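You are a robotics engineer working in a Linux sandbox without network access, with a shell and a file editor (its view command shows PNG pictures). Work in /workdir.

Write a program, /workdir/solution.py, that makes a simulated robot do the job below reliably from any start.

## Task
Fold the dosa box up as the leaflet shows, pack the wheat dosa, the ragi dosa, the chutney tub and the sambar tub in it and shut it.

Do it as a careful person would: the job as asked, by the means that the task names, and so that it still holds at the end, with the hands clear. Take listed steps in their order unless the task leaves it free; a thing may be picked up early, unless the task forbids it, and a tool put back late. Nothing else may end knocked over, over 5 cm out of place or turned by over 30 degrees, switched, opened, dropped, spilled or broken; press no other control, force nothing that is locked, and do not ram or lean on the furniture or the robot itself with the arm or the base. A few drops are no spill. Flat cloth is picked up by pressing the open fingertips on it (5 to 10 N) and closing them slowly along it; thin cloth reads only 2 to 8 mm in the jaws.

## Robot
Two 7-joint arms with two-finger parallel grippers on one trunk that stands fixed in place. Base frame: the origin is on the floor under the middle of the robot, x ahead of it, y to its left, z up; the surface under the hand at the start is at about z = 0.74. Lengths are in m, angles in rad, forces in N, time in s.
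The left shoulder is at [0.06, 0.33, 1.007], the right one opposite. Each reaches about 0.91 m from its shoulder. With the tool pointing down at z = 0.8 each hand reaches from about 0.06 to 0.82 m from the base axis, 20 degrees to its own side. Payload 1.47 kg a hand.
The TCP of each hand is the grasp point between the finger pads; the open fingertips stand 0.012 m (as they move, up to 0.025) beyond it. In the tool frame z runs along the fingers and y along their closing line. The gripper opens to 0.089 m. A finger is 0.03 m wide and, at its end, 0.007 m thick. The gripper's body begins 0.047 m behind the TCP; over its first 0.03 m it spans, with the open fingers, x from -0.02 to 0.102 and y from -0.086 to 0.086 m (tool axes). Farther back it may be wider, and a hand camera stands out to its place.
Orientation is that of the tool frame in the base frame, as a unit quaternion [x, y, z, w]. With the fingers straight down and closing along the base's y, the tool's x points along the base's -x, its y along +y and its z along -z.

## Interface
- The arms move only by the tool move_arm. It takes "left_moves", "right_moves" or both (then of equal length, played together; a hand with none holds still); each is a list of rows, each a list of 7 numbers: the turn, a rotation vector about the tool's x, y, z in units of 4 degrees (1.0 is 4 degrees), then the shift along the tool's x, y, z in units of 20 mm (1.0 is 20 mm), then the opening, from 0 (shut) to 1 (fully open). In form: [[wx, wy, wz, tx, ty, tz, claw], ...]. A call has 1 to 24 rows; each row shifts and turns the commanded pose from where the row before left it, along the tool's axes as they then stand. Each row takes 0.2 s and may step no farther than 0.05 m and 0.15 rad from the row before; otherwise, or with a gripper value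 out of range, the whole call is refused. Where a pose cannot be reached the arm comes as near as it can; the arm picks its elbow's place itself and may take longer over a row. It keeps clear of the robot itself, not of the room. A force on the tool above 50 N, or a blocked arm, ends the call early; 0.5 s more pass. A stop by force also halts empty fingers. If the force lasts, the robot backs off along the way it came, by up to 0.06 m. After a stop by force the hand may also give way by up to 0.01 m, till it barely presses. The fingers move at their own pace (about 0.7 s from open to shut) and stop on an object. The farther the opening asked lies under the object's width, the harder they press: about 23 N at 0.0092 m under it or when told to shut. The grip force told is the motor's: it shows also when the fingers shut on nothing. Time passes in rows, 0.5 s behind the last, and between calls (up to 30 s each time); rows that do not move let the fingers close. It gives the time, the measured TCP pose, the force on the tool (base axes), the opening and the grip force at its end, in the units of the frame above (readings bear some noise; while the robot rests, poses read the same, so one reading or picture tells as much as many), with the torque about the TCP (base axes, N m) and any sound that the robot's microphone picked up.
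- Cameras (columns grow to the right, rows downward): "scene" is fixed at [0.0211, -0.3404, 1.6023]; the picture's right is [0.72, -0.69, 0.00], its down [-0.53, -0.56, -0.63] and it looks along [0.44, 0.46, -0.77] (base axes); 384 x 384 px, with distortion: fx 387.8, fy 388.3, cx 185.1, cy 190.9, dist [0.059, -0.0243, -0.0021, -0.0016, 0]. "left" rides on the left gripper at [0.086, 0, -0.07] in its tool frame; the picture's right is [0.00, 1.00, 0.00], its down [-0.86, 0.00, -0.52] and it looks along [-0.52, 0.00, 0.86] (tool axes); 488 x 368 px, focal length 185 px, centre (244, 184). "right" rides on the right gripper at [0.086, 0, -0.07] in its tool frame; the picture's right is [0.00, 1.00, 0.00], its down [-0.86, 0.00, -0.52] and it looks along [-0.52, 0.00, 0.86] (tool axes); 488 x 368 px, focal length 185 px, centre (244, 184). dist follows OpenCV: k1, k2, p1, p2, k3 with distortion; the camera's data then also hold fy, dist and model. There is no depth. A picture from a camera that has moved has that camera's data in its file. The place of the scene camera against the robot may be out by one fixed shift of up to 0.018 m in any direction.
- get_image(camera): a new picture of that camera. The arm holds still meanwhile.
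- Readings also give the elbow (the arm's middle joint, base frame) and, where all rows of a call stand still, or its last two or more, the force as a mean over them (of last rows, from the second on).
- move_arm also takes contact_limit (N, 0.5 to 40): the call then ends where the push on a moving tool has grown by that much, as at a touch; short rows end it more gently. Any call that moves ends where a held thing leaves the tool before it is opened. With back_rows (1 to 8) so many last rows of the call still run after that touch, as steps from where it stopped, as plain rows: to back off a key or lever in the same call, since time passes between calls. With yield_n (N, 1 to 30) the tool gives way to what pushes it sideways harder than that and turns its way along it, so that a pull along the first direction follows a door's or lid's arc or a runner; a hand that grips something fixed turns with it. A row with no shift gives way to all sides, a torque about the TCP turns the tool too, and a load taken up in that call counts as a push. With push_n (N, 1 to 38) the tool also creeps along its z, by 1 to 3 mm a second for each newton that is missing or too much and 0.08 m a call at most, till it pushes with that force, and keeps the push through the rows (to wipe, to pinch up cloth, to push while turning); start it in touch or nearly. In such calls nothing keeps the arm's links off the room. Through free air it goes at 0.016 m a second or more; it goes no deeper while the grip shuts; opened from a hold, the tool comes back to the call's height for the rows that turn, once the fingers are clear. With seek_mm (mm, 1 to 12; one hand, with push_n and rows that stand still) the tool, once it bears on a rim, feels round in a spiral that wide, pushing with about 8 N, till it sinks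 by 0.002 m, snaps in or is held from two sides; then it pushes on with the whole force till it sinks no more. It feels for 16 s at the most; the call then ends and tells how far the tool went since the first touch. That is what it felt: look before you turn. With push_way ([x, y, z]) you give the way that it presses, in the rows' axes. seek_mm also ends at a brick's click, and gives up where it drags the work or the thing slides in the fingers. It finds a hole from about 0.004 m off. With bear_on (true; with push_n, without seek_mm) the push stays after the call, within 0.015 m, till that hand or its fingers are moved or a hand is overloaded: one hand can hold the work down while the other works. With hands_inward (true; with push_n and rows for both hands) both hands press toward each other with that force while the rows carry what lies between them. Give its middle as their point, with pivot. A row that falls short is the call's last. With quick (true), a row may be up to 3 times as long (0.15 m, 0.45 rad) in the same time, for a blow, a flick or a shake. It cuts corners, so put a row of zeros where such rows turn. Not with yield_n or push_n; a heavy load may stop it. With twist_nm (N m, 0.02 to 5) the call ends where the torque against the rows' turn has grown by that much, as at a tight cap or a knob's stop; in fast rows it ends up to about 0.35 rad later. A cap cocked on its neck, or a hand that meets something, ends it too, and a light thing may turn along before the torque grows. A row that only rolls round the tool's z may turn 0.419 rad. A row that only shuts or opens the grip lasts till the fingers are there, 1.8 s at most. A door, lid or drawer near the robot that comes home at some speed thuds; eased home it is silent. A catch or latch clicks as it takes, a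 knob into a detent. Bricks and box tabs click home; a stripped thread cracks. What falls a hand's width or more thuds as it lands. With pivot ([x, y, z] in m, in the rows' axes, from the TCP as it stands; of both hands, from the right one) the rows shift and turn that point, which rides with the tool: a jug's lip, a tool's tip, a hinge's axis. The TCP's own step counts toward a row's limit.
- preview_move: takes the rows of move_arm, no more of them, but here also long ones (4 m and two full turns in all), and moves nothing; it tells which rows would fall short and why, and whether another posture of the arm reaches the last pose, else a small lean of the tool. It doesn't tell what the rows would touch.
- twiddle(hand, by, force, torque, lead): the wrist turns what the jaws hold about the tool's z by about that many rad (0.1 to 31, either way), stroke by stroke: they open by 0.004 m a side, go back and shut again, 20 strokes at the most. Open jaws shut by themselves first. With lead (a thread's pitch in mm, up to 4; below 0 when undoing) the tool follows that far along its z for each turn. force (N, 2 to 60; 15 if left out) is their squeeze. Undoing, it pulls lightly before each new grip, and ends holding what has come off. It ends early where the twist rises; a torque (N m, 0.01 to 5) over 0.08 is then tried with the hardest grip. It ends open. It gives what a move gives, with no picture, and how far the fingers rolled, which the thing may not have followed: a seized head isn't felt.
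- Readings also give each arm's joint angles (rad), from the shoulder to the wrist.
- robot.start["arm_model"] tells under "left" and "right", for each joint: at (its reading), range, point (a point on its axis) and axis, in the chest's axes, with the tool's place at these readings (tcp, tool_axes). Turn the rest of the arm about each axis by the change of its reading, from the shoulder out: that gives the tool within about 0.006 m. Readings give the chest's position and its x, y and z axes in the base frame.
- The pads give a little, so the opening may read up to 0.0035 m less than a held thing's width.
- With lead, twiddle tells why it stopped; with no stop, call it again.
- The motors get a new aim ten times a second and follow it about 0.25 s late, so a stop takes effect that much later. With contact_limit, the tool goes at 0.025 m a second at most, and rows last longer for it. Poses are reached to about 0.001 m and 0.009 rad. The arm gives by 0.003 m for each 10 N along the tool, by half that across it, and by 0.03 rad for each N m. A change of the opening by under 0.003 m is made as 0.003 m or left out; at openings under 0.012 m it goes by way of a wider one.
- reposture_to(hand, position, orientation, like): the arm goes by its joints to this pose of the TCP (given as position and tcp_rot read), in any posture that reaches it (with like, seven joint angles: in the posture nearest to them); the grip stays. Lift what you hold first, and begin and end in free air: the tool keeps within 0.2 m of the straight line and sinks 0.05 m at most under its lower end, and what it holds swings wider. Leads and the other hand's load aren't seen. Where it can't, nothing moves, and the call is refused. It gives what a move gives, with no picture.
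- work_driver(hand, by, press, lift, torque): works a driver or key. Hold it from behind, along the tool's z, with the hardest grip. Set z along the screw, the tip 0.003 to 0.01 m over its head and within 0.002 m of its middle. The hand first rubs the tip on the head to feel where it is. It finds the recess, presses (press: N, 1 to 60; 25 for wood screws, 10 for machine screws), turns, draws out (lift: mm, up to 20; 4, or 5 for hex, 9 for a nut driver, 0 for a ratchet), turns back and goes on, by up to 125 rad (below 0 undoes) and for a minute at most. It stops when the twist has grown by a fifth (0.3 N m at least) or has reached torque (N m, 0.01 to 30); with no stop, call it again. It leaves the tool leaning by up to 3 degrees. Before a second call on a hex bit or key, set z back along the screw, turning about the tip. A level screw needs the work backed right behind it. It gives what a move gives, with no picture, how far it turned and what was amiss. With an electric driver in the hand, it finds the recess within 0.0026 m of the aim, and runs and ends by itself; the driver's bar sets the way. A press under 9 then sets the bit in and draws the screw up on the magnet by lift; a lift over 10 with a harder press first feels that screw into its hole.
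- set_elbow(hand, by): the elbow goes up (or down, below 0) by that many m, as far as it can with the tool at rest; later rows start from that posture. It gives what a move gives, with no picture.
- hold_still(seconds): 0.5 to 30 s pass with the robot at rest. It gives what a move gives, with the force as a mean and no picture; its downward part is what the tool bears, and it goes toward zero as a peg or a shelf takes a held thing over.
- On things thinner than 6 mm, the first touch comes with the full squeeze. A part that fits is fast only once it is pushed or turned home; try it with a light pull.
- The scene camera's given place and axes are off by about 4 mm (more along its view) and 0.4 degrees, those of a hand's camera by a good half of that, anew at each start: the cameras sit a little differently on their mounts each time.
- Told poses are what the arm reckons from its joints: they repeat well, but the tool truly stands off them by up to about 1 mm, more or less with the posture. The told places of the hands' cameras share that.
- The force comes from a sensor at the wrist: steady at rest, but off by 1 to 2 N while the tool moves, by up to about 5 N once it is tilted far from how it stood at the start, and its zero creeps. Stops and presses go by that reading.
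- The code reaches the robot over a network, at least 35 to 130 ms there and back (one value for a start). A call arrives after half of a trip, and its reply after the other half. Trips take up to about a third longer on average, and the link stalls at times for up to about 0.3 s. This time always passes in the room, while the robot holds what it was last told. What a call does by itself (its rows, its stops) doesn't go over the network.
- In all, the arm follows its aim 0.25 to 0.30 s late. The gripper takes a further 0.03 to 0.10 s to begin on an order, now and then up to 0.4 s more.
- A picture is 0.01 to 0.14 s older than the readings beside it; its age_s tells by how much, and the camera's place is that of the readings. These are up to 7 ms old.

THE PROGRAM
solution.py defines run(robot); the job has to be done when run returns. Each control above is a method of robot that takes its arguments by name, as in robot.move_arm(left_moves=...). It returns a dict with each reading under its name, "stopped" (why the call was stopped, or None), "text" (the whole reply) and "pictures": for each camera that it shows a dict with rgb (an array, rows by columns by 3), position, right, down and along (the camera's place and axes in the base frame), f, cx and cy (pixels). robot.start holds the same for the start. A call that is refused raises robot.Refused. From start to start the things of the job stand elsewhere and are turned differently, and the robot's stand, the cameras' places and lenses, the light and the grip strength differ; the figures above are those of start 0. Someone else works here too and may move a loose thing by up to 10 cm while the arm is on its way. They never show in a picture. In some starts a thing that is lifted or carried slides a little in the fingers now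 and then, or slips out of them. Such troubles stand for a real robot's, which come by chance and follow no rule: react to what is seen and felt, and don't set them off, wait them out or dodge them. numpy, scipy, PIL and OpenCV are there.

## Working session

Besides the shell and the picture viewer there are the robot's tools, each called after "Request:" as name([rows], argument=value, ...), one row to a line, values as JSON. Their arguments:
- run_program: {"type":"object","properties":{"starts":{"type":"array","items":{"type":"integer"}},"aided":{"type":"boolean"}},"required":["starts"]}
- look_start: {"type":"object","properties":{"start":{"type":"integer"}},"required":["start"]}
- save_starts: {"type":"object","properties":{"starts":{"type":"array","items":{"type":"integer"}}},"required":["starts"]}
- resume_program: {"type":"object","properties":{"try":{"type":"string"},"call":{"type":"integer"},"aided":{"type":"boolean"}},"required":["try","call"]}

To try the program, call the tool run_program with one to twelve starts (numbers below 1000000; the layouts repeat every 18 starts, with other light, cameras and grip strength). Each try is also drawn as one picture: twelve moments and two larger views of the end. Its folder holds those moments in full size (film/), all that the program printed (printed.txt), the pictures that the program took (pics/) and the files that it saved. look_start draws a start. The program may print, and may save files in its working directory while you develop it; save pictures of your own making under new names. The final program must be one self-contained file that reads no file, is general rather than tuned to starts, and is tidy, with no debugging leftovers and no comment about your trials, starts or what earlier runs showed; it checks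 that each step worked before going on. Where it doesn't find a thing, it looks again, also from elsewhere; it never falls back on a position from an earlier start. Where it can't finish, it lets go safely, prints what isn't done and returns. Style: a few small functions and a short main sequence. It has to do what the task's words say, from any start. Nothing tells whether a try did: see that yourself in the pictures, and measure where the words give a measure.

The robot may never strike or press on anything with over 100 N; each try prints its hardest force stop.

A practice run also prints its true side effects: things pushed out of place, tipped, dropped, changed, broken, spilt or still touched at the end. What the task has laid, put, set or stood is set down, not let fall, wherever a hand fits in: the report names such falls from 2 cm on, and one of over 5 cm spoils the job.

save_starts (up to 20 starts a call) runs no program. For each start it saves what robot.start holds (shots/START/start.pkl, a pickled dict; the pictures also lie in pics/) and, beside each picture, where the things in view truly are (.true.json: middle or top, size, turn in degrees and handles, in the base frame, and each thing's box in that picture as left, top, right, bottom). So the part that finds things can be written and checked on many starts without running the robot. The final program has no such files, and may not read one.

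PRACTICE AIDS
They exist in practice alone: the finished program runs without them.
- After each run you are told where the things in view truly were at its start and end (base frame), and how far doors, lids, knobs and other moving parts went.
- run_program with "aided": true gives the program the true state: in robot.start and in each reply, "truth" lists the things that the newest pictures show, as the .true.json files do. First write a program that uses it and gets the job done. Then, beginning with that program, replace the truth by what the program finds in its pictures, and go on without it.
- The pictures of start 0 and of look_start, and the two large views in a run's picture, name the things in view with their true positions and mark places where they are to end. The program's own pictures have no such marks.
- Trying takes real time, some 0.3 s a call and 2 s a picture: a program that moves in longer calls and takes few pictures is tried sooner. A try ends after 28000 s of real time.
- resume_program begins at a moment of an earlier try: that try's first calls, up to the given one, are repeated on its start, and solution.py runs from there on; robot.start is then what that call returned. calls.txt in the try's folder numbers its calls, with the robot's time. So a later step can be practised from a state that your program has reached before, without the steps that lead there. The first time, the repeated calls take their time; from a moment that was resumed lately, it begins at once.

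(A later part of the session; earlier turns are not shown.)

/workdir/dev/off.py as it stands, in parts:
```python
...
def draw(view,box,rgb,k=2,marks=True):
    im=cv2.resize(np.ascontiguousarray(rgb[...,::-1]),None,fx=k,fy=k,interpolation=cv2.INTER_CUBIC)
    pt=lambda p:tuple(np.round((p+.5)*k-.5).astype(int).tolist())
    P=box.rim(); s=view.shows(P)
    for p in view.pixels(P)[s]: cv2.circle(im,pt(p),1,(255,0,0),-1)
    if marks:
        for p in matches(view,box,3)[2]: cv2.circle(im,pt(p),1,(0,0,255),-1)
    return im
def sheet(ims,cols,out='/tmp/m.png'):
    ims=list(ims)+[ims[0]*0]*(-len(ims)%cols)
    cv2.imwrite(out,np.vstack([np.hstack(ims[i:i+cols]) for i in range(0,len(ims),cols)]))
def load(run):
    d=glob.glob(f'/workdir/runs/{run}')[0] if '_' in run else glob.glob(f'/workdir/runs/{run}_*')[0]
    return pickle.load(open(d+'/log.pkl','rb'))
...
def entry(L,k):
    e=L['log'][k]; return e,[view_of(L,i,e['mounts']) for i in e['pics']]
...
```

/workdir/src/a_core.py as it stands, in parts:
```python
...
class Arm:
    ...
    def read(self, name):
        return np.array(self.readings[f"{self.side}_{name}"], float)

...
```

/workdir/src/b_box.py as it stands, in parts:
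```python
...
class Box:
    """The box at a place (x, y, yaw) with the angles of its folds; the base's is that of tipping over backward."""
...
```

```bash
cd /workdir && cat src/c_see.py
```

```text
# ---------------------------------------------------------------- seeing

TABLE_COLOUR = np.array([0.846, 1, 0.926])  # as against white card


def white_of(rgb):
    """The colour that white card has in this picture, judged by the green table."""
    pixels, white = cv2.blur(rgb, (5, 5))[::3, ::3].reshape(-1, 3), np.ones(3)
    for _ in range(8):
        r, g, b = (pixels / white).T
        table = (g * g > 1.14 * r * b) & (np.abs(np.log(r / b)) < 0.45) & (pixels[:, 1] > 30)
        white = np.median(pixels[table] / pixels[table, 1:2], axis=0) / TABLE_COLOUR
    return white


class View:
    """A hand camera's picture, split into the colour measures that tell the things apart."""

    def __init__(self, arm):
        picture = arm.call("get_image", camera=arm.side)["pictures"][arm.side]
        self.arm, self.eye = arm, np.array(picture["position"])
        self.axes = np.array([picture[k] for k in ("right", "down", "along")])
        self.f, self.centre = picture["f"], np.array([picture["cx"], picture["cy"]])
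        rgb = cv2.GaussianBlur(picture["rgb"].astype(np.float32), (0, 0), 0.7) + 4
        self.shape = rgb.shape[:2]
        if arm.white is None:
            arm.white = white_of(rgb)
        r, g, b = np.moveaxis(rgb / arm.white * arm.white.mean(), 2, 0)
        self.light, self.green, self.brown = g, 2 * g - r - b, r - b
        self.tint, self.warmth = np.log(g * g / r / b), np.log(r / b)
        self.table = ((cv2.blur(self.tint, (3, 3)) > 0.125) & (np.abs(self.warmth) < 0.4)).astype(np.float32)
        p, R, w = arm.pose()
        fingers = np.array([(0, k * y, z, radius) for k in (-1, 1) for y, z, radius in (
            (w / 2 + 0.003, tip(w) - 0.008, 0.018), (w / 2 + 0.007, tip(w) - 0.03, 0.02),
            (w / 2 + 0.012, tip(w) - 0.055, 0.023), (w / 4 + 0.035, -0.05, 0.025))])
        self.screens = np.r_[np.c_[p + fingers[:, :3] @ R.T, fingers[:, 3]], arm.other.balls()]

    def frame(self):
        """The camera's place and axes, put right by what is known of its mount."""
        axes = Rot.from_rotvec(self.arm.mount[3:]).as_matrix() @ self.axes
        return self.eye + self.arm.mount[:3] @ self.axes, axes

    def pixels(self, points):
        eye, axes = self.frame()
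        local = (points - eye) @ axes.T
        return self.f * local[..., :2] / np.maximum(local[..., 2:], 0.01) + self.centre

    def on_plane(self, pixels, z):
        eye, axes = self.frame()
        rays = np.c_[(pixels - self.centre) / self.f, np.ones(len(pixels))] @ axes
        return eye + rays * (z - eye[2]) / np.minimum(rays[:, 2:], -0.05)

    def shows(self, points):
        """Which points lie in the picture, hidden by neither hand."""
        pixels, rays = self.pixels(points), points - self.eye
        inside = np.all((pixels > 3) & (pixels < np.subtract(self.shape[::-1], (4, 55))), axis=1)
        balls = self.screens[:, :3] - self.eye
        nearest = np.clip(rays @ balls.T / np.sum(rays ** 2, 1)[:, None], 0, 1)[..., None] * rays[:, None]
        return inside & np.all(np.linalg.norm(nearest - balls, axis=2) > self.screens[:, 3], axis=1)

    def shadow(self, box):
        """The pixels that the box covers."""
        mask, frames = np.zeros(self.shape, np.uint8), box.frames()
        for name, panel in PANELS.items():
            R, shift = frames[name]
            corners = np.array([(u, v, z) for u, v in panel.outline for z in (0, CARD)]) @ R.T + shift
            pixels = np.clip(self.pixels(corners), -2e4, 2e4)
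            cv2.fillConvexPoly(mask, cv2.convexHull(np.round(pixels * 16).astype(np.int32)), 1, shift=4)
        return mask


def sample(image, pixels, outside=0.0):
    return map_coordinates(image, np.moveaxis(pixels[..., ::-1], -1, 0), order=1, cval=outside)


def rim_in(view, box, chosen):
    """The chosen rim points that show: their numbers, their pixels and the directions across the rim."""
    points = box.rim()[chosen]
    pixels = view.pixels(points)
    along = unit(view.pixels(box.points(RIM.panel, RIM.point + 0.002 * RIM.along)[chosen]) - pixels)
    shown = view.shows(points)
    return np.flatnonzero(chosen)[shown], pixels[shown], along[shown, ::-1] * [1, -1]


def profiles(image, pixels, across, offsets):
    """The image along short lines across a rim."""
    lines = pixels[:, None] + offsets[:, None] * across[:, None]
    along = across[:, None, ::-1] * [1, -1]
    return np.mean([sample(image, lines + k * along) for k in (-1.5, 0, 1.5)], axis=0)


def outline_marks(view, box, offsets):
    """Rim points that stand against the background, and how well the table begins at each offset from them."""
    numbers, pixels, across = rim_in(view, box, RIM.panel >= 0)
    mask = view.shadow(box).astype(np.float32)
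    across = across * np.sign(sample(mask, pixels - 4 * across) - sample(mask, pixels + 4 * across))[:, None]
    faces = np.array([RIM.point[numbers] + k * CARD / 2 * Z for k in (-1, 1)])
    outer = np.argmax([np.sum(view.pixels(box.points(RIM.panel[numbers], f)) * across, 1) for f in faces], axis=0)
    flat = faces[outer, np.arange(len(numbers))]
    pixels = view.pixels(box.points(RIM.panel[numbers], flat))
    keep = sample(mask, pixels + 1.8 * across) < 0.3
    pixels, across = pixels[keep], across[keep]
    rise = profiles(view.green, pixels, across, offsets + 1.2) - profiles(view.green, pixels, across, offsets - 1.2)
    rise *= profiles(view.table, pixels, across, offsets + 3) * (profiles(view.warmth, pixels, across, offsets - 5) < 0.4)
    usual = np.clip(0.075 * profiles(view.light, pixels, across, offsets + 3), 4, 8)
    return RIM.panel[numbers][keep], flat[keep], pixels, across, rise / usual


def edge_marks(view, box, offsets):
    """Rim points on raised cut edges, and how well the brown flutes show at each offset from them."""
    numbers, pixels, across = rim_in(view, box, RIM.cut & (box.rim()[:, 2] > TABLE + 0.025))
    a, b, c = (profiles(view.brown, pixels, across, offsets + k) for k in (-4, 0, 4))
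    return RIM.panel[numbers], RIM.point[numbers], pixels, across, (b - np.maximum(a, c)) / 8


def matches(view, box, reach):
    """The box's rim points that are found within reach: panels, flat points, found pixels and directions."""
    offsets, found = np.arange(-reach, reach + 0.1, 0.25), []
    for marks in (outline_marks, edge_marks):
        panels, flat, pixels, across, strength = marks(view, box, offsets)
        best = np.argmax(strength * (1 - 0.3 * (offsets / reach) ** 2), axis=1)
        good = (strength[np.arange(len(best)), best] > 1) & (np.abs(offsets[best]) < reach)
        found.append([a[good] for a in (panels, flat, pixels + offsets[best, None] * across, across)])
    return [np.concatenate(parts) for parts in zip(*found)]


def fit(views, box, calibrate=False):
    """The box's place and folds, and on request the cameras' mounts, that best explain the pictures."""
    names = [name for name, angle in box.folds.items() if angle % 90 and name != "base"]
    arms = list({view.arm.side: view.arm for view in views}.values()) if calibrate else []
    guess = np.concatenate([box.place, [box.folds[name] for name in names], np.zeros(6 * len(arms))])
    doubt = np.r_[0.005, 0.005, 2, [2.0] * len(names), [0.002, 0.002, 0.003, 0.004, 0.004, 0.004] * len(arms)]

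    def state(x):
        values = guess + x * doubt
        for arm, mount in zip(arms, values[3 + len(names):].reshape(-1, 6)):
            arm.mount = mount
        folds = {**box.folds, **dict(zip(names, values[3:]))}
        if folds.get("base", 0) > 1:
            folds["base"] = folds["back wall"]
        return Box(values[:3], folds)

    def misses(x, found):
        trial = state(x)
        off = np.concatenate([np.sum((view.pixels(trial.points(panels, flat)) - pixels) * across, 1)
                              for view, (panels, flat, pixels, across) in zip(views, found)])
        return np.r_[np.sign(off) * np.sqrt(np.log1p(off ** 2 / loose ** 2)) * loose, x]

    x = np.zeros(len(guess))
    for reach in (12, 6, 3):
        loose = reach / 4
        x = least_squares(misses, x, args=([matches(view, state(x), reach) for view in views],), max_nfev=8).x
    return state(x)


def agreement(views, box):
    """Of the rim's points that tell for or against the box being there, the share that tells for it."""
    good, bad = 0, 5
    for view in views:
        pixels, across = outline_marks(view, box, np.zeros(1))[2:4]
        solid = sample(view.shadow(box), pixels - 6 * across) > 0
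        table_in, table_out = (sample(view.table, pixels + k * across) > 0.5 for k in (-3, 3))
        light_in, light_out = (sample(view.light, pixels + k * across, 1.0) for k in (-3, 3))
        flutes = edge_marks(view, box, np.arange(-1, 1.1))[-1]
        good += np.sum(solid & table_out & ~table_in) + np.sum(flutes.max(1, initial=0) > 1.3)
        bad += np.sum(solid & (table_in | ~table_out & (np.abs(light_out / light_in - 1) < 0.1)))
    return good / (good + bad)


def search(views, box, span):
    """The place within span (x, y, yaw) of the box's at which its outline suits the pictures best."""
    inner, outer = [], []
    for view in views:
        mask = view.shadow(box)
        wide, narrow = cv2.dilate(mask, np.ones((11, 11))), cv2.erode(mask, np.ones((9, 9)))
        for rings, shape in ((inner, narrow), (outer, wide)):
            ring = np.concatenate(cv2.findContours(shape, cv2.RETR_EXTERNAL, cv2.CHAIN_APPROX_NONE)[0])[::8, 0]
            rings.append((view.on_plane(ring, TABLE) - box.o) @ box.R)

    def scores(places):
        total = 0
        for view, *rings in zip(views, inner, outer):
            card = (1 - view.table) * (np.abs(view.warmth) < 0.3) * (view.light > np.median(view.light[view.table > 0]))
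            for ring, image in zip(rings, (card, view.table)):
                pixels = view.pixels(placed(places, ring + TABLE * Z))
                total = total + sample(cv2.blur(image.astype(np.float32), (7, 7)), pixels, 0.3).mean(1)
        return total

    coarse = grid(box.place, span, (0.02, 0.02, 8))
    fine = np.concatenate([grid(place, (0.01, 0.01, 4), (0.005, 0.005, 2)) for place in coarse[np.argsort(-scores(coarse))[:12]]])
    return Box(fine[np.argmax(scores(fine))], box.folds)


def grid(middle, span, step):
    return middle + np.array(list(product(*[np.arange(-round(a / b), round(a / b) + 1) * b for a, b in zip(span, step)])))


def placed(places, points):
    """Points that are given for a box at the origin, for the box at each of these places."""
    return points @ rot(Z, places[:, 2]).transpose(0, 2, 1) + (places * LEVEL)[:, None]


def support(view, box):
    """How much of a picture speaks for the box's rims, less what speaks against them."""
    total = -0.02 * np.sum(view.table * view.shadow(box))
    for marks in (outline_marks, edge_marks):
        _, _, pixels, _, strength = marks(view, box, np.arange(-1.5, 1.6))
        crowd = np.maximum(1 - np.linalg.norm(pixels[:, None] - pixels, axis=2) / 7, 0).sum(1)
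        total += np.sum((np.clip(strength.max(1, initial=0), 0, 1.5) - 0.4) / crowd)
    return total


def scan(views, box, trials):
    """The box with that set of folds which the pictures support best, and how clearly they do."""
    angles = np.array([list(folds.values()) for folds in trials])
    boxes = [box.folded(zip(trials[0], row + 0.01 * (row != 90))) for row in angles]
    merits = np.array([sum(support(view, trial) for view in views) for trial in boxes])
    surprise = np.abs(angles - [box.folds.get(name, 0) for name in trials[0]]).max(1)
    best = np.argmax(merits - np.minimum(surprise / 10, 2))
    return boxes[best], merits[best] - merits[np.abs(angles - angles[best]).max(1) > 15].max(initial=-99)


def blobs(mask, least):
    """The outlines of a mask's patches, the largest first."""
    mask = cv2.morphologyEx(mask.astype(np.uint8), cv2.MORPH_OPEN, np.ones((least, least)))
    return sorted(cv2.findContours(mask, cv2.RETR_EXTERNAL, cv2.CHAIN_APPROX_NONE)[0], key=cv2.contourArea, reverse=True)


class Room:
    """The table from above: how far each spot is from the board, from what stands tall and from any thing."""

    CELL = 0.005
    CELLS = grid(np.array([0.55, 0, TABLE]), (0.55, 0.9, 0), (CELL, CELL, 1)).reshape(221, 361, 3)

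    def __init__(self, views, box):
        table, wood, covered = np.zeros((3, *self.CELLS.shape[:2]), bool)
        for view in views:
            pixels = view.pixels(self.CELLS)
            shown = view.shows(self.CELLS.reshape(-1, 3)).reshape(table.shape)
            table |= shown & (sample(view.table, pixels) > 0.5)
            wood |= shown & (sample(view.warmth, pixels) > 0.35)
            covered |= sample(cv2.dilate(view.shadow(box), np.ones((9, 9))), pixels) > 0
        self.front = self.CELLS[np.argmax(cv2.erode(table.astype(np.uint8), np.ones((1, 41))).any(1)), 0, 0]
        beyond = self.CELLS[..., 0] > self.front + 0.01
        patches = blobs(wood & ~table & beyond, 3)
        if not patches:
            raise Trouble("the board is not in view")
        board = cv2.fillConvexPoly(np.zeros(table.shape, np.uint8), cv2.convexHull(patches[0]), 1)
        self.board_middle = self.CELLS[board > 0].mean(0)
        tall = beyond & ~table & ~covered & (cv2.dilate(board, np.ones((7, 7))) == 0)
        tall = cv2.morphologyEx(tall.astype(np.uint8), cv2.MORPH_OPEN, np.ones((5, 5)))
        self.board, self.things = self.field(board), self.field(board | tall)
        _, labels, stats, _ = cv2.connectedComponentsWithStats(tall)
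        food = (stats[labels, cv2.CC_STAT_AREA] * self.CELL ** 2 < 0.012) & (self.board < 0.3)
        self.tall = self.field(tall * ~food)

    def field(self, mask):
        return (distance_transform_edt(mask == 0) - distance_transform_edt(mask)) * self.CELL

    def distance(self, field, points):
        return sample(field, ((points - self.CELLS[0, 0]) / self.CELL)[..., 1::-1], outside=0.1)

    def around(self, balls):
        """The least room between these balls and the leaflet or the walls."""
        return np.min(self.distance(self.tall, balls[..., :3]) - balls[..., 3], axis=-1)

    def ground(self, points):
        """How far these points are from all else that is on the table."""
        return self.distance(self.things, points).min(-1)

    def inboard(self, points):
        """How far these points are from the table's front edge."""
        return points[..., 0].min(-1) - self.front


# A food's colour weighs tint and warmth. Its levels are the least that its rim has under glare, the least
# that its core has and the most that a rim can ask for. The grip is in N; the spot is its place in the tray.
Food = namedtuple("Food", "length width height colour levels grip spot")
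FOODS = {
    "wheat dosa": Food(0.128, 0.033, 0.031, (1, 0.5), (0.33, 0.45, 0.62), 2.5, (0.003, 0.055)),
    "ragi dosa": Food(0.128, 0.033, 0.031, (-1, 0.15), (0.04, 0.08, 0.12), 2.5, (0.003, 0.006)),
    "chutney tub": Food(0.051, 0.051, 0.034, (1, -0.4), (0.1, 0.5, 0.8), 6, (0.037, -0.052)),
    "sambar tub": Food(0.051, 0.051, 0.034, (-1.2, 1), (0.42, 0.74, 1.05), 6, (-0.028, -0.052)),
}


def food_outline(view, food, point, turn):
    """The pixels round a lying roll or a standing tub."""
    a = np.arange(0, 360, 20)
    if food.length > food.width:
        ends = [np.c_[a * 0 + k * food.length, food.width * cos(a), food.height * (1 + sin(a))] / 2 for k in (-1, 1)]
    else:
        ends = [np.c_[r * cos(a), r * sin(a), a * 0 + z] for r, z in ((0.42 * food.width, 0), (food.width / 2, food.height))]
    return cv2.convexHull(view.pixels(point + np.concatenate(ends) @ rot(Z, turn).T).astype(np.float32))


def in_tray(box, point):
    return np.all(np.abs((point - box.o) @ box.R)[:2] < (END, SIDE))


def explain(view, food, patch, room, box):
    """How well a food would cover this patch of a picture, and where it would then lie."""
    def middle(outline, z):
        flat = view.on_plane(outline[:, 0], z + food.height / 2)[:, :2].astype(np.float32)
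        (_, size, turn), m = cv2.minAreaRect(flat), cv2.moments(1000 * flat)
        return np.array([m["m10"], m["m01"], 0]) / max(1000 * m["m00"], 1e-9) + z * Z, turn + 90 * (size[1] > size[0])

    spot = middle(patch, TABLE)[0][None]
    if min(room.distance(room.tall, spot)[0], room.inboard(spot), 0.6 - np.linalg.norm(spot - box.o)) < 0:
        return 0, None, None
    under = CARD if in_tray(box, spot[0]) else BOARD if room.distance(room.board, spot)[0] < 0 else 0
    seen, turn = middle(patch, TABLE + under)
    point = 2 * seen - middle(food_outline(view, food, seen, turn), seen[2])[0]
    outline = food_outline(view, food, point, turn)
    shared = cv2.intersectConvexConvex(outline, patch)[0]
    return shared / (cv2.contourArea(outline) + cv2.contourArea(patch) - shared), point, turn


def find_food(view, food, room, box):
    """The middle of a food's underside and the heading of its length, or None."""
    colour = cv2.blur((food.colour[0] * view.tint + food.colour[1] * view.warmth) * (view.light > 22), (5, 5))
    faint, core, strong = food.levels
    found = []
    for level in np.linspace(faint, strong, 10):
        for patch in blobs(colour > level, 4)[:8]:
            hull = cv2.convexHull(patch)
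            if np.mean(colour[cv2.fillConvexPoly(np.zeros(view.shape, np.uint8), hull, 1) > 0] > core) > 0.03:
                overlap, *place = explain(view, food, hull.astype(np.float32), room, box)
                if overlap > 0.7:
                    found.append((overlap - np.interp(level, (faint, core), (0.12, 0)), place))
    return max(found, key=lambda trial: trial[0], default=(0, None))[1]
```

```bash
cd /workdir && cat > /tmp/v.py <<'EOF'
exec(open('/workdir/dev/off.py').read())
L=load('059_start181')
ims=[]
for k in (34,44):
    e,vs=entry(L,k)
    for v in vs: ims.append(draw(v,Box(*e['post']),v.rgb,k=1,marks=False))
sheet(ims,2)
EOF
OMP_NUM_THREADS=1 python3 /tmp/v.py; cat build.py; cat dev/ed.py
```

```text
#!/usr/bin/env python
"""build.py final | build.py [cheat] [verbose] [last=K] [from=RUN:K]"""
import sys,glob,pickle,zlib,base64
a=sys.argv[1:]; kv=dict(x.split('=') for x in a if '=' in x)
s=''.join(open(f).read() for f in sorted(glob.glob('/workdir/src/[a-m]_*.py')))
if 'final' not in a:
    state,first=None,0
    if 'from' in kv:
        r,first=kv['from'].split(':'); first=int(first)
        d=glob.glob(f'/workdir/runs/{r}' if '_' in r else f'/workdir/runs/{r}_*')[0]
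        st=pickle.load(open(glob.glob(d+'/**/log.pkl',recursive=True)[0],'rb'))['states'][first]
        if 'at' in kv:
            k,n=map(int,kv['at'].split(':')); LL=pickle.load(open(d+'/log.pkl','rb'))
            st={**st,'box':LL['log'][k]['post'],'n':n}
        state=base64.b64encode(zlib.compress(pickle.dumps(st))).decode(); print('resume',d.split('/')[-1],'call',st['n'])
    s+=f"\n\nCHEAT, VERBOSE, FIRST, LAST = {'cheat' in a}, {'verbose' in a}, {first}, {kv.get('last',99)}\nSTATE = {state!r}\n"+open('/workdir/src/z_dev.py').read()
if 'script' in kv: s+='\n\n'+open(kv['script']).read()
open('/workdir/solution.py','w').write(s)
compile(s,'solution.py','exec')
def edit(p,*pairs):
    p='/workdir/src/'+p; s=open(p).read()
    for a,b in pairs:
        assert a in s,(p,a)
        s=s.replace(a,b)
    open(p,'w').write(s)
def between(p,a,b,new):
    p='/workdir/src/'+p; s=open(p).read(); i=s.index(a); j=s.index(b,i) if b else len(s)
    open(p,'w').write(s[:i]+new+s[j:])
```

View /tmp/m.png

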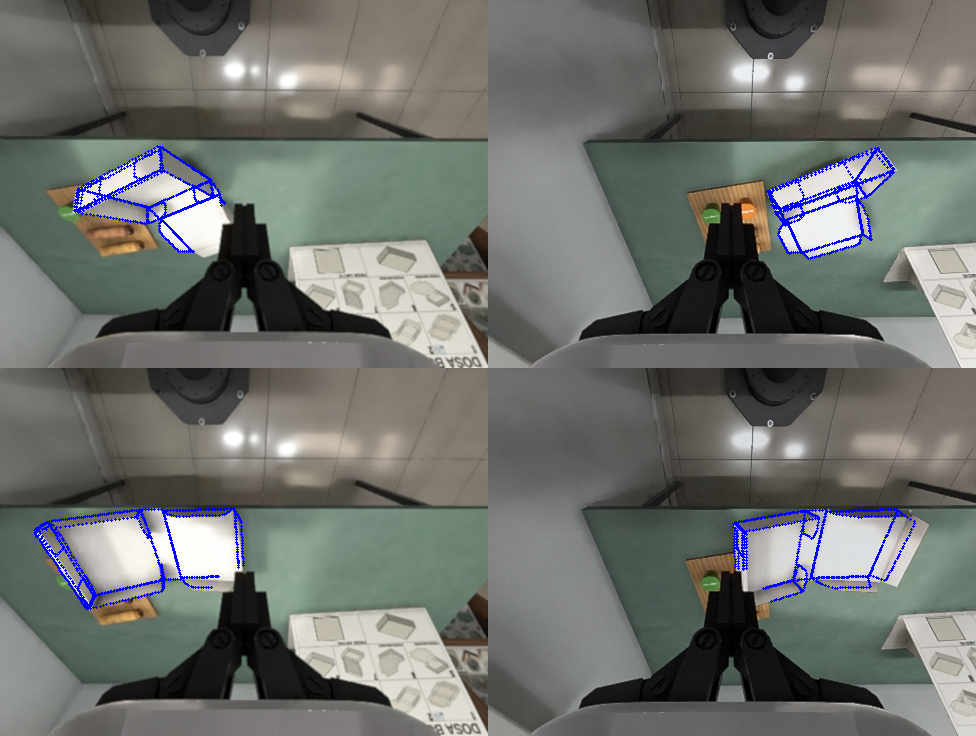

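```bash
cd /workdir && cat dev/plan_test.py; cat dev/moved.py; cat dev/jumps.py; OMP_NUM_THREADS=1 python3 dev/moved.py 059; OMP_NUM_THREADS=1 python3 dev/jumps.py 059; grep -v "^      #" runs/059_start194/log.txt | grep -B6 -A8 "no free way" | cut -c1-200
```

```text
exec(open('/workdir/dev/off.py').read())
from multiprocessing import Pool
def one(run):
    L=load(run); c=cell_of(L,min(k for k in L['states'] if k>0)); boxes=[c.box]; out=[run+' %s front %.2f\n  '%(c.box.place.round(2),c.room.front)]
    def room(moves):
        for _ in range(4):
            t=time.time(); g=place_for(c,moves)
            if apart(g,c.box.place)>.006:
                S=[Slide(c.box,c.box.place+s*(g-c.box.place)) for s in (1,.7,.4)]; s=max(S,key=lambda s:min(choose(c,s)[0],0))
                out.append('[%.2f %.2f %.0f; %.0f %ds]'%(*s.goal,choose(c,s)[0]*1000,time.time()-t)); c.box=s.outcome(c.box); boxes.append(c.box)
            if apart(g,c.box.place)<.012: return
    def do(m,later=()):
        if c.box.can_slide() and choose(c,m)[0]<.002: room([m,*later])
        mg,arm,how,aid=choose(c,m); out.append('%s %.0f%s'%(getattr(m,'name',type(m).__name__),mg*1000,arm and arm.side[0])); c.box=m.outcome(c.box)
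    def wk(ms):
        room(ms)
        for k,m in enumerate(ms): do(m,ms[k+1:])
    try:
        first, second = sorted(map(side, HALVES), key=lambda move: -choose(c, move)[0]); do(first)
        wk([second,*map(Ears,HALVES),front(),Roll()]); wk([Tip(91,40),*map(wing,HALVES),flap(),Tip(0)])
        arm=min(c.arms, key=lambda arm: np.linalg.norm(arm.chain.shoulder - c.room.board_middle))
        room([Lay(arm),Shut()])
        seen={}
        for n in FOODS:
            T=[p['truth'][n] for p in L['pics'] if n in p['truth']][0]; seen[n]=(np.r_[T['centre'][:2],.75],T['yaw'])
        for n in FOODS:
            m=Carry(arm,c.box,n,seen); mg,_,how,_=choose(c,m); del seen[n]
            out.append('%s %.0f(%d:%s)'%(n[:3],1000*mg,len(m.ways),how and '%.0f,%s'%(how[0],how[2])))
        do(Shut())
    except Trouble as e: out.append('TROUBLE %s'%e)
    print(' '.join(out),flush=True)
    return plan_map(c,boxes)
sheet(Pool(2).map(one,sys.argv[1:],1),3)
exec(open('/workdir/dev/off.py').read())
for d in sorted(glob.glob('/workdir/runs/%s_*'%sys.argv[1])):
    L=pickle.load(open(d+'/log.pkl','rb')); last={}; out=[]
    moves=[(int(re.search(r'\(#(\d+)\)',l).group(1)),l[3:22].split(':')[0]) for l in open(d+'/log.txt') if l.startswith(' > ')]
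    n3=L['states'][3]['n'] if 3 in L['states'] else 1e9
    for p in L['pics']:
        for k,t in p['truth'].items():
            if 'board' in k or 'leaflet' in k or (k in FOODS and p['n']<n3):
                c=np.array(t['centre'])
                if k in last and np.linalg.norm(c-last[k][0])>.004: out.append('%s %.0fmm #%d-%d (%s)'%(k[:11],1000*np.linalg.norm(c-last[k][0]),last[k][1],p['n'],[m for n,m in moves if n<p['n']][-1:]))
                last[k]=c,p['n']
    print(d.split('/')[-1],'; '.join(out)[:300])
import re,sys,glob,numpy as np
for f in sorted(glob.glob('/workdir/runs/%s_*/log.txt'%sys.argv[1])):
    last=None; slid=False; out=[]; move=''
    for l in open(f):
        if l.startswith(' > '): move=l[3:22].split(':')[0]; slid|='Slide' in l
        m=re.search(r'(\w+\[\d+\]) \((\S+) (\S+) (\S+)\)(?: err \[(.*?)\])?',l)
        if m:
            p=np.array(m.groups()[1:4],float)
            if last is not None and not slid and np.linalg.norm((p-last)*[1,1,.003])>.012: out.append('%s after %s: %s'%(m.group(1),move,((p-last)*[1000,1000,1]).round()))
            if m.group(5) and np.abs(np.array(m.group(5).split(),float)*[1,1,2]).max()>4: out.append('%s ERR %s'%(m.group(1),m.group(5)))
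            last=p; slid=False
    print(f.split('/')[-2],'; '.join(out)[:400])
059_start180 
059_start181 sambar tub 12mm #324-336 (['Tip ']); sambar tub 11mm #341-352 (['Tip ']); sambar tub 73mm #357-366 (['Tip '])
059_start182 
059_start183 
059_start184 
059_start187 
059_start188 
059_start191 
059_start192 
059_start194 
059_start199 
059_start210 
059_start180 
059_start181 survey[44] after Tip : [ 7. -7. -5.]; survey[46] after Tip : [ 1. -9.  5.]; track[48] after Tip : [  7. -26. -16.]; track[50] after Tip : [ -2. -27.  -1.]
059_start182 
059_start183 
059_start184 
059_start187 
059_start188 survey[0] ERR -0.1 -4.8 -0.6
059_start191 
059_start192 
059_start194 
059_start199 survey[43] ERR  5.5 -2.   0.8
059_start210 
  #190 t395 track[24] (0.482 0.019 -32.3) err [-1.4  0.  -0.3] fw 90/89 wt 90/90 iw 90/89 ls 90/89 lfe 90/90 lbe 82/82 rs 90 rfe 90/90 rbe 82/83
 > Slide [  0.414    0.116  -38.3522]: left (1, 0) aid None  (#190)
  #196 t403 track[25] (0.413 0.116 -38.3) err [-0.8  0.1 -0.3] fw 90/89 wt 90/90 iw 90/89 ls 90/90 lfe 90/90 lbe 82/82 rs 90 rfe 90/90 rbe 82/83
  #201 t411 track[26] (0.412 0.114 -37.9) err [-1.3 -1.6  0.1] fw 90/89 wt 90/90 iw 90/89 ls 90/90 lfe 90/90 lbe 82/82 rs 90/90 rfe 90/90 rbe 83/83
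 > Tip : right (-1, 0) aid None  (#201)
  #212 t434 track[27] (0.413 0.113 -37.6)  TIP 37 fw 90/89 wt 90/90 iw 90/89 bw 37/37 ls 90/89 lfe 90/90 lbe 83/85 rs 90/90 rfe 90/90 rbe 83/85
Trying again: the arms find no free way
  #225 t470 survey[28] (0.415 0.113 -37.7) err [-1.   0.1 -0.1] TIP 36/37 fw 90/89 wt 90/90 iw 90/89 bw 36/37 ls 90/89 lfe 90/90 lbe 83/85 lw 0/0 rs 90/90 rfe 90/90 rbe 83/85
  #229 t478 track[29] (0.415 0.113 -37.7) err [-1.1  0.2 -0. ] TIP 37/37 fw 90 wt 90/90 iw 90 bw 37/37 ls 90/89 lfe 90 lbe 84/85 lw 1/0 rs 90/90 rfe 90 rbe 83/85
 > Crease left wing: left (False, 0) aid ((0.2275, -0.045), 315)  (#229)
  #233 t484 track[30] (0.414 0.113 -37.7) err [-1.4  0.  -0. ] TIP 37/37 fw 90 wt 90 iw 90 bw 37/37 ls 90/89 lfe 90 lbe 84/85 lw 1/0 rs 90/90 rfe 90 rbe 83/85
  #248 t512 track[31] (0.414 0.113 -37.7) err [-1.4  0.1 -0.1] TIP 37/36 fw 90 wt 90/90 iw 90 bw 37/36 ls 90/89 lfe 90 lbe 84/85 lw 90/89 rs 90/90 rfe 90 rbe 83/85
  #255 t523 track[32] (0.414 0.113 -37.6) err [-0.9  0.4  0.1] TIP 37/36 fw 90 wt 90 iw 90 bw 37/36 ls 90/89 lfe 90 lbe 84/85 lw 90/89 rs 90/90 rfe 90 rbe 83/85
 > Crease right wing: right (False, 0) aid ((0.2275, 0.045), 90)  (#255)
  #261 t531 track[33] (0.414 0.113 -37.7) err [-0.7  0.4 -0. ] TIP 37/36 fw 90 wt 90 iw 90 bw 37/36 ls 90/89 lfe 90 lbe 84/85 lw 90/89 rs 90/90 rfe 90 rbe 83/85
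```

```bash
cd /workdir && sed -n '/#212 t/,/#229 t/p' runs/059_start194/log.txt | cut -c1-220; sed -n '212,226p' runs/059_start194/calls.txt | cut -c1-260
```

```text
  #212 t434 track[27] (0.413 0.113 -37.6)  TIP 37 fw 90/89 wt 90/90 iw 90/89 bw 37/37 ls 90/89 lfe 90/90 lbe 83/85 rs 90/90 rfe 90/90 rbe 83/85
      #213 r [  37.7 -100.6  192.7] [-0.4  0.4 -0.3] w 34.8 g 0.0 o [ 0. -0. -1.]
      #214 l [-297.3  234.4  289.1] [-0.1  0.  -0.6] w 0.0 g 16.9 o [-0.  1. -0.]
      #215 r [  74.5 -141.1  218.2] [-0.3  0.3 -0.3] w 34.8 g 0.0 o [-0. -0. -0.]
      #216 l [-297.6  234.1  349.6] [-0.2 -0.2 -0.6] w 0.0 g 16.9 o [-0.  1. -0.]
      #217 r [ 109.5 -182.3  244.3] [0.2 0.6 0. ] w 34.8 g 0.0 o [-0. -0. -0.]
Trying again: the arms find no free way
      #220 r [ 156.5 -273.8  339.8] [-0.3  0.5 -0.3] w 0.0 g 16.9 o [ 0. -0. -1.]
  #225 t470 survey[28] (0.415 0.113 -37.7) err [-1.   0.1 -0.1] TIP 36/37 fw 90/89 wt 90/90 iw 90/89 bw 36/37 ls 90/89 lfe 90/90 lbe 83/85 lw 0/0 rs 90/90 rfe 90/90 rbe 83/85
      #228 l [227.8 160.6 192.8] [ 0.  -0.2 -0.3] w 50.5 g 0.1 o [ 0.  0. -0.]
  #229 t478 track[29] (0.415 0.113 -37.7) err [-1.1  0.2 -0. ] TIP 37/37 fw 90 wt 90/90 iw 90 bw 37/37 ls 90/89 lfe 90 lbe 84/85 lw 1/0 rs 90/90 rfe 90 rbe 83/85
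212 433.7 s get_image
213 436.1 s move_arm
214 439.2 s move_arm
215 440.4 s move_arm
216 443.5 s move_arm
217 444.7 s move_arm
218 450.0 s reposture_to
219 455.3 s reposture_to
220 456.5 s move_arm
221 456.6 s get_image
222 456.6 s get_image
223 466.4 s reposture_to
224 470.5 s reposture_to
225 470.6 s get_image
226 474.4 s reposture_to
```

```bash
cd /workdir && ls runs/059_start188 runs/059_start188/film | head -40; for s in 180 182 183 184 187 188 191 192 194 199 210; do grep -v "^      #" runs/059_start$s/log.txt | tail -2 | head -1 | cut -c1-230; done; sed -n '/== 4/,$p' runs/059_start188/log.txt | cut -c1-200
```

```text
runs/059_start188:
calls.txt
film
film.png
log.pkl
log.txt
pics
printed.txt
solution.py

runs/059_start188/film:
00_0s.png
01_25s.png
02_64s.png
03_109s.png
04_140s.png
05_183s.png
06_257s.png
07_321s.png
08_405s.png
09_501s.png
10_695s.png
11_799s.png
  #447 t822 track[68] (0.350 0.165 16.8) err [-0.   0.8 -0.2] TIP 0 fw 90/89 wt 90/90 iw 90/89 bw 89/90 l 96/92 f 90/88 ls 90 lfe 90/90 lbe 90/90 lw 90 rs 90 rfe 90/90 rbe 90/90 rw 90
  #440 t789 track[69] (0.372 0.185 21.8) err [ 0.1 -0.5 -0.2] TIP 0 fw 90/89 wt 90/90 iw 90/89 bw 89/88 l 96/93 f 90/87 ls 90 lfe 90/90 lbe 90/89 lw 90 rs 90 rfe 90/90 rbe 90/89 rw 90
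  #431 t776 track[68] (0.359 0.198 22.6) err [ 0.2  0.7 -0.4] TIP 0 fw 90/89 wt 90/89 iw 90/90 bw 88/88 l 96/93 f 90/87 ls 90 lfe 90/90 lbe 90/89 lw 90 rs 90 rfe 90/90 rbe 90/90 rw 90
  #435 t771 track[69] (0.369 0.176 20.3) err [-1.   0.3 -0.7] TIP 0 fw 90/89 wt 90/92 iw 90/87 bw 89/90 l 96/93 f 90/88 ls 90 lfe 90/90 lbe 90/90 lw 90 rs 90 rfe 90/90 rbe 90/90 rw 90
  #432 t826 track[68] (0.388 0.178 26.9) err [-2.3  0.6 -0.1] TIP 0 fw 90/89 wt 90/90 iw 90/90 bw 84/88 l 96/93 f 90/87 ls 90 lfe 90/90 lbe 90/90 lw 90 rs 90 rfe 90/90 rbe 90/90 rw 90
  #432 t798 track[68] (0.346 0.193 21.6) err [-0.8  1.1 -0.4] TIP 0 fw 90/89 wt 90/89 iw 90/90 bw 86/87 l 96/90 f 90/89 ls 90 lfe 90/90 lbe 90/89 lw 90 rs 90 rfe 90/90 rbe 90/89 rw 90
  #432 t816 track[68] (0.365 0.180 20.9) err [-0.7  0.6 -0.1] TIP 0 fw 90/89 wt 90/89 iw 90/90 bw 90/90 l 96/91 f 90/89 ls 90 lfe 90/90 lbe 90/90 lw 90 rs 90 rfe 90/90 rbe 90/90 rw 90
  #434 t782 track[68] (0.367 0.202 24.3) err [-0.5 -0.4  0.3] TIP 0 fw 90/89 wt 90/89 iw 90/90 bw 86/89 l 96/93 f 90/87 ls 90 lfe 90/90 lbe 90/90 lw 90 rs 90 rfe 90/90 rbe 90/90 rw 90
  #450 t830 track[68] (0.413 0.126 -43.7) err [-0.8 -0.3  0.3] TIP 0 fw 90/89 wt 90/90 iw 90/89 bw 89/90 l 96/92 f 90/89 ls 90 lfe 90/90 lbe 90/90 lw 90 rs 90 rfe 90/90 rbe 90/90 rw 90
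  #467 t885 track[73] (0.558 0.054 108.6) err [-1.5  0.1 -0.4] TIP 0 fw 90/89 wt 90/89 iw 90/90 bw 87/88 l 96/94 f 90/86 ls 90 lfe 90/90 lbe 90/89 lw 90/88 rs 90 rfe 90/90 rbe 90/89 rw 90
  #434 t768 track[68] (0.360 0.134 17.5) err [-0.9  1.1 -0.5] TIP 0 fw 90/89 wt 90/91 iw 90/88 bw 86/88 l 96/95 f 90/85 ls 90 lfe 90/90 lbe 90/89 lw 90 rs 90 rfe 90/90 rbe 90/89 rw 90/88
== 4 shut the lid (#411 t763)
  #415 t770 track[66] (0.353 0.195 21.7) err [ 1.6  0.4 -0.3] TIP 0 fw 90/89 wt 90/89 iw 90/90 bw 36 l -2/-1 f 67/67 ls 90/89 lfe 90/90 lbe 86 lw 90/88 rs 90 rfe 90/90 rbe 87 rw 87/87
 > Shut : left -90 aid 180  (#415)
      #416 r [-104.3    0.5   58.2] [ 0.8 -0.5 -0.2] w 0.0 g 21.4 o [0. 0. 0.]
  #417 t772 track[67] (0.353 0.195 21.7) err [ 1.7  0.4 -0.3] TIP 0 fw 90/89 wt 90/89 iw 90/90 bw 35 l -1/-1 f 67/67 ls 90/89 lfe 90/90 lbe 86 lw 90/88 rs 90/90 rfe 90/90 rbe 87 rw 87
      #418 l [304.7  -0.2 114.9] [-0.2  0.4  0.6] w 0.0 g 22.6 o [ 1. -1. -0.]
      #419 l [ 90.8  -0.1 213. ] [ 0.7  0.5 -0.1] w 0.0 g 22.5 o [ 1. -1. -0.]
      #420 l [ 77.6  -0.4 142.1] [0.5 0.4 1.2] w 88.3 g 0.2 o [ 1. -1. -0.]
      #421 r [-133.3   -0.1   92.2] [ 1.6 -0.3 -0.6] w 0.0 g 21.1 o [1. 0. 1.]
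      #422 l [60.7 -0.  71.3] [1.2 1.4 1.4] w 88.3 g 0.6 o [ 1. -1. -0.]
      #423 l [56.4 -0.4 74.5] [0.6 0.4 1.2] w 73.9 g 0.3 o [ 1. -1. -0.]
      #424 r [-95.    0.5  77. ] [-0.5 -0.  -0.3] w 0.0 g 22.1 o [1. 1. 3.]
      #425 l [53.6 -0.6 71.3] [0.6 1.4 4. ] w 74.9 g 0.9 o [-1. -1. -1.]
      #426 r [-129.1    0.7   93.4] [ 1.4 -0.6 -0.2] w 0.0 g 20.6 o [1. 1. 3.]
      #427 l [48.3 -0.3 64.1] [0.9 0.4 2.5] w 74.4 g 0.1 o [ 1. -1. -0.]
      #428 l [53.2  0.2 83.9] [ 0.1  0.5 -0.2] w 73.9 g 0.1 o [ 1. -1. -0.]
      #429 l [ 57.9   0.7 161. ] [-0.2  0.4  0. ] w 73.9 g 0.1 o [ 1. -1. -0.]
      #430 r [-123.7    0.5  159.8] [ 1.3 -0.4  0.2] w 0.0 g 21.2 o [0. 1. 0.]
  #432 t798 track[68] (0.346 0.193 21.6) err [-0.8  1.1 -0.4] TIP 0 fw 90/89 wt 90/89 iw 90/90 bw 86/87 l 96/90 f 90/89 ls 90 lfe 90/90 lbe 90/89 lw 90 rs 90 rfe 90/90 rbe 90/89 rw 90
== finished (#432 t798) mounts [array([ 2.5, -0.4,  0.4, -2.6, -2.8, -1.6]), array([ 1.7, -0. , -4.7,  4. ,  1.9, -0.8])]
```

View /workdir/runs/059_start188/film.png

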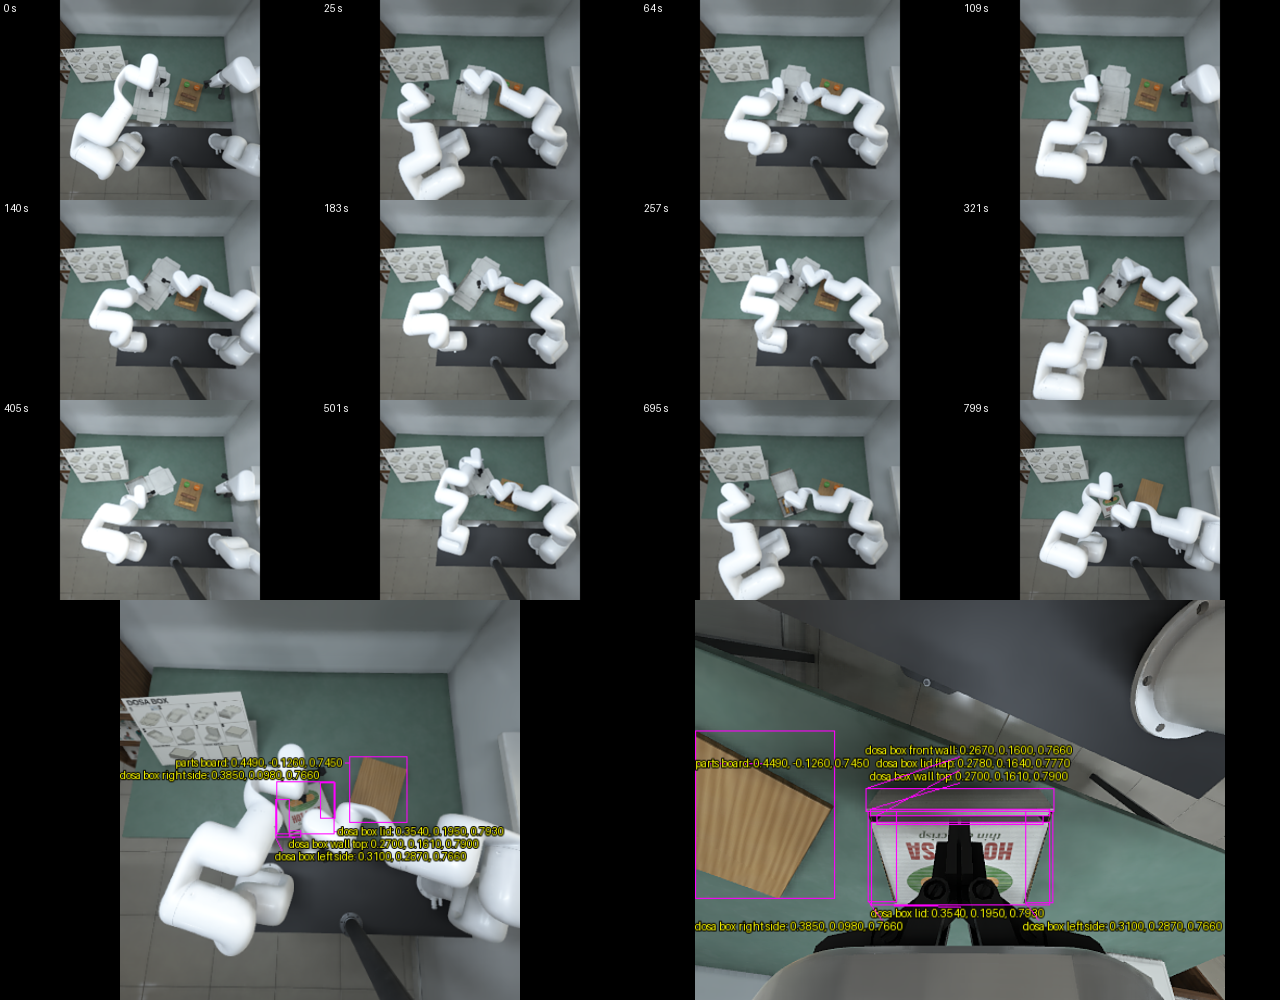

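```bash
cd /workdir && for s in 180 182 183 184 187 188 191 192 194 199 210; do echo $s; sed -n '/== 4/,$p' runs/059_start$s/log.txt | grep "^      #" | tail -6 | head -3 | cut -c1-120; done
```

```text
180
      #440 l [53.1  0.  70.4] [ 0.5 -0.6  4.9] w 74.5 g 1.1 o [-2.  1. -1.]
      #441 r [-128.7    0.1   93.8] [ 0.2  0.4 -0.1] w 0.0 g 20.9 o [ 1. -1.  3.]
      #442 l [48.3  0.8 63.5] [ 0.9 -1.   1.8] w 74.2 g 0.4 o [ 0.  0. -0.]
182
      #433 l [52.1  0.3 72. ] [0.8 0.7 3.5] w 74.3 g 1.2 o [-2.  0.  0.]
      #434 r [-128.9   -0.3   93.9] [-0.2 -0.  -0.1] w 0.0 g 21.0 o [1. 1. 3.]
      #435 l [47.8  0.1 64.6] [0.9 0.3 1.8] w 74.0 g 0.6 o [-0. -0.  0.]
183
      #424 l [52.1  0.8 71.8] [0.5 1.  3.8] w 74.8 g 1.1 o [-2.  0. -2.]
      #425 r [-129.     0.6   94.7] [-0.2  0.3 -1.1] w 0.0 g 18.0 o [1. 1. 3.]
      #426 l [47.7  0.8 64.5] [0.8 0.5 1.7] w 74.5 g 0.2 o [-0.  0. -1.]
184
      #428 l [52.9 -0.2 69.4] [1.9 0.5 3.5] w 74.9 g 1.4 o [-2.  0. -1.]
      #429 r [-128.6    0.5   94.6] [0.4 0.5 0.1] w 0.0 g 17.7 o [2. 0. 2.]
      #430 l [48.6  0.  62.7] [2.1 0.5 0.8] w 73.9 g 0.4 o [1. 1. 0.]
187
      #425 l [52.5  0.4 71.5] [ 0.4 -0.6  4.7] w 75.1 g 2.4 o [-2. -0. -2.]
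      #426 r [-128.7   -0.3   94.3] [ 0.5 -0.4 -0.3] w 0.0 g 20.7 o [ 1. -1.  2.]
      #427 l [48.6  0.7 63.5] [ 0.8 -0.9  1.1] w 74.0 g 0.2 o [ 0. -0. -0.]
188
      #425 l [53.6 -0.6 71.3] [0.6 1.4 4. ] w 74.9 g 0.9 o [-1. -1. -1.]
      #426 r [-129.1    0.7   93.4] [ 1.4 -0.6 -0.2] w 0.0 g 20.6 o [1. 1. 3.]
      #427 l [48.3 -0.3 64.1] [0.9 0.4 2.5] w 74.4 g 0.1 o [ 1. -1. -0.]
191
      #425 l [52.1 -0.9 70.5] [-0.1  2.5  3.8] w 74.3 g 1.7 o [-2. -0. -1.]
      #426 r [-129.9   -0.4   93.8] [0.4 0.1 0.3] w 0.0 g 22.0 o [0. 2. 3.]
      #427 l [48.2 -0.8 63.5] [-0.3  1.1  2.1] w 73.6 g 0.8 o [ 0. -0.  0.]
192
      #427 l [52.7 -0.  70.2] [0.9 2.  3.6] w 74.7 g 2.1 o [-2. -0. -1.]
      #428 r [-128.9   -0.    94.9] [ 0.1 -0.4 -0.3] w 0.0 g 20.5 o [1. 1. 2.]
      #429 l [47.4 -0.7 63.2] [0.2 0.5 1.4] w 74.0 g 0.7 o [ 0. -0.  0.]
194
      #443 r [52.7  0.4 71.1] [1.6 0.3 3.2] w 75.1 g 1.4 o [-2. -1. -0.]
      #444 l [-129.    -0.    93.9] [-0.5 -0.6 -0.3] w 0.0 g 17.7 o [2. 2. 2.]
      #445 r [48.7 -0.6 63.1] [0.9 0.1 1. ] w 74.5 g 0.2 o [-0. -1. -0.]
199
      #460 l [51.4  0.6 71.4] [1.5 0.3 4.1] w 74.8 g 1.3 o [-2.  0. -2.]
      #461 r [-128.9    0.2   94.9] [ 0.4 -0.  -0.7] w 0.0 g 16.7 o [ 1. -1.  3.]
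      #462 l [48.1  0.7 63.8] [ 1.1 -0.3  2.2] w 74.0 g 0.5 o [ 0. -0. -1.]
210
      #427 l [53.8 -1.7 69.1] [1.6 0.7 4. ] w 74.7 g 1.5 o [-3.  0. -1.]
      #428 r [-128.9   -0.9   94.7] [0.  0.  0.3] w 0.0 g 21.0 o [ 1. -1.  2.]
      #429 l [48.4 -1.7 62.3] [ 0.4 -0.   2.4] w 74.3 g 0.1 o [-0.  0.  0.]
```

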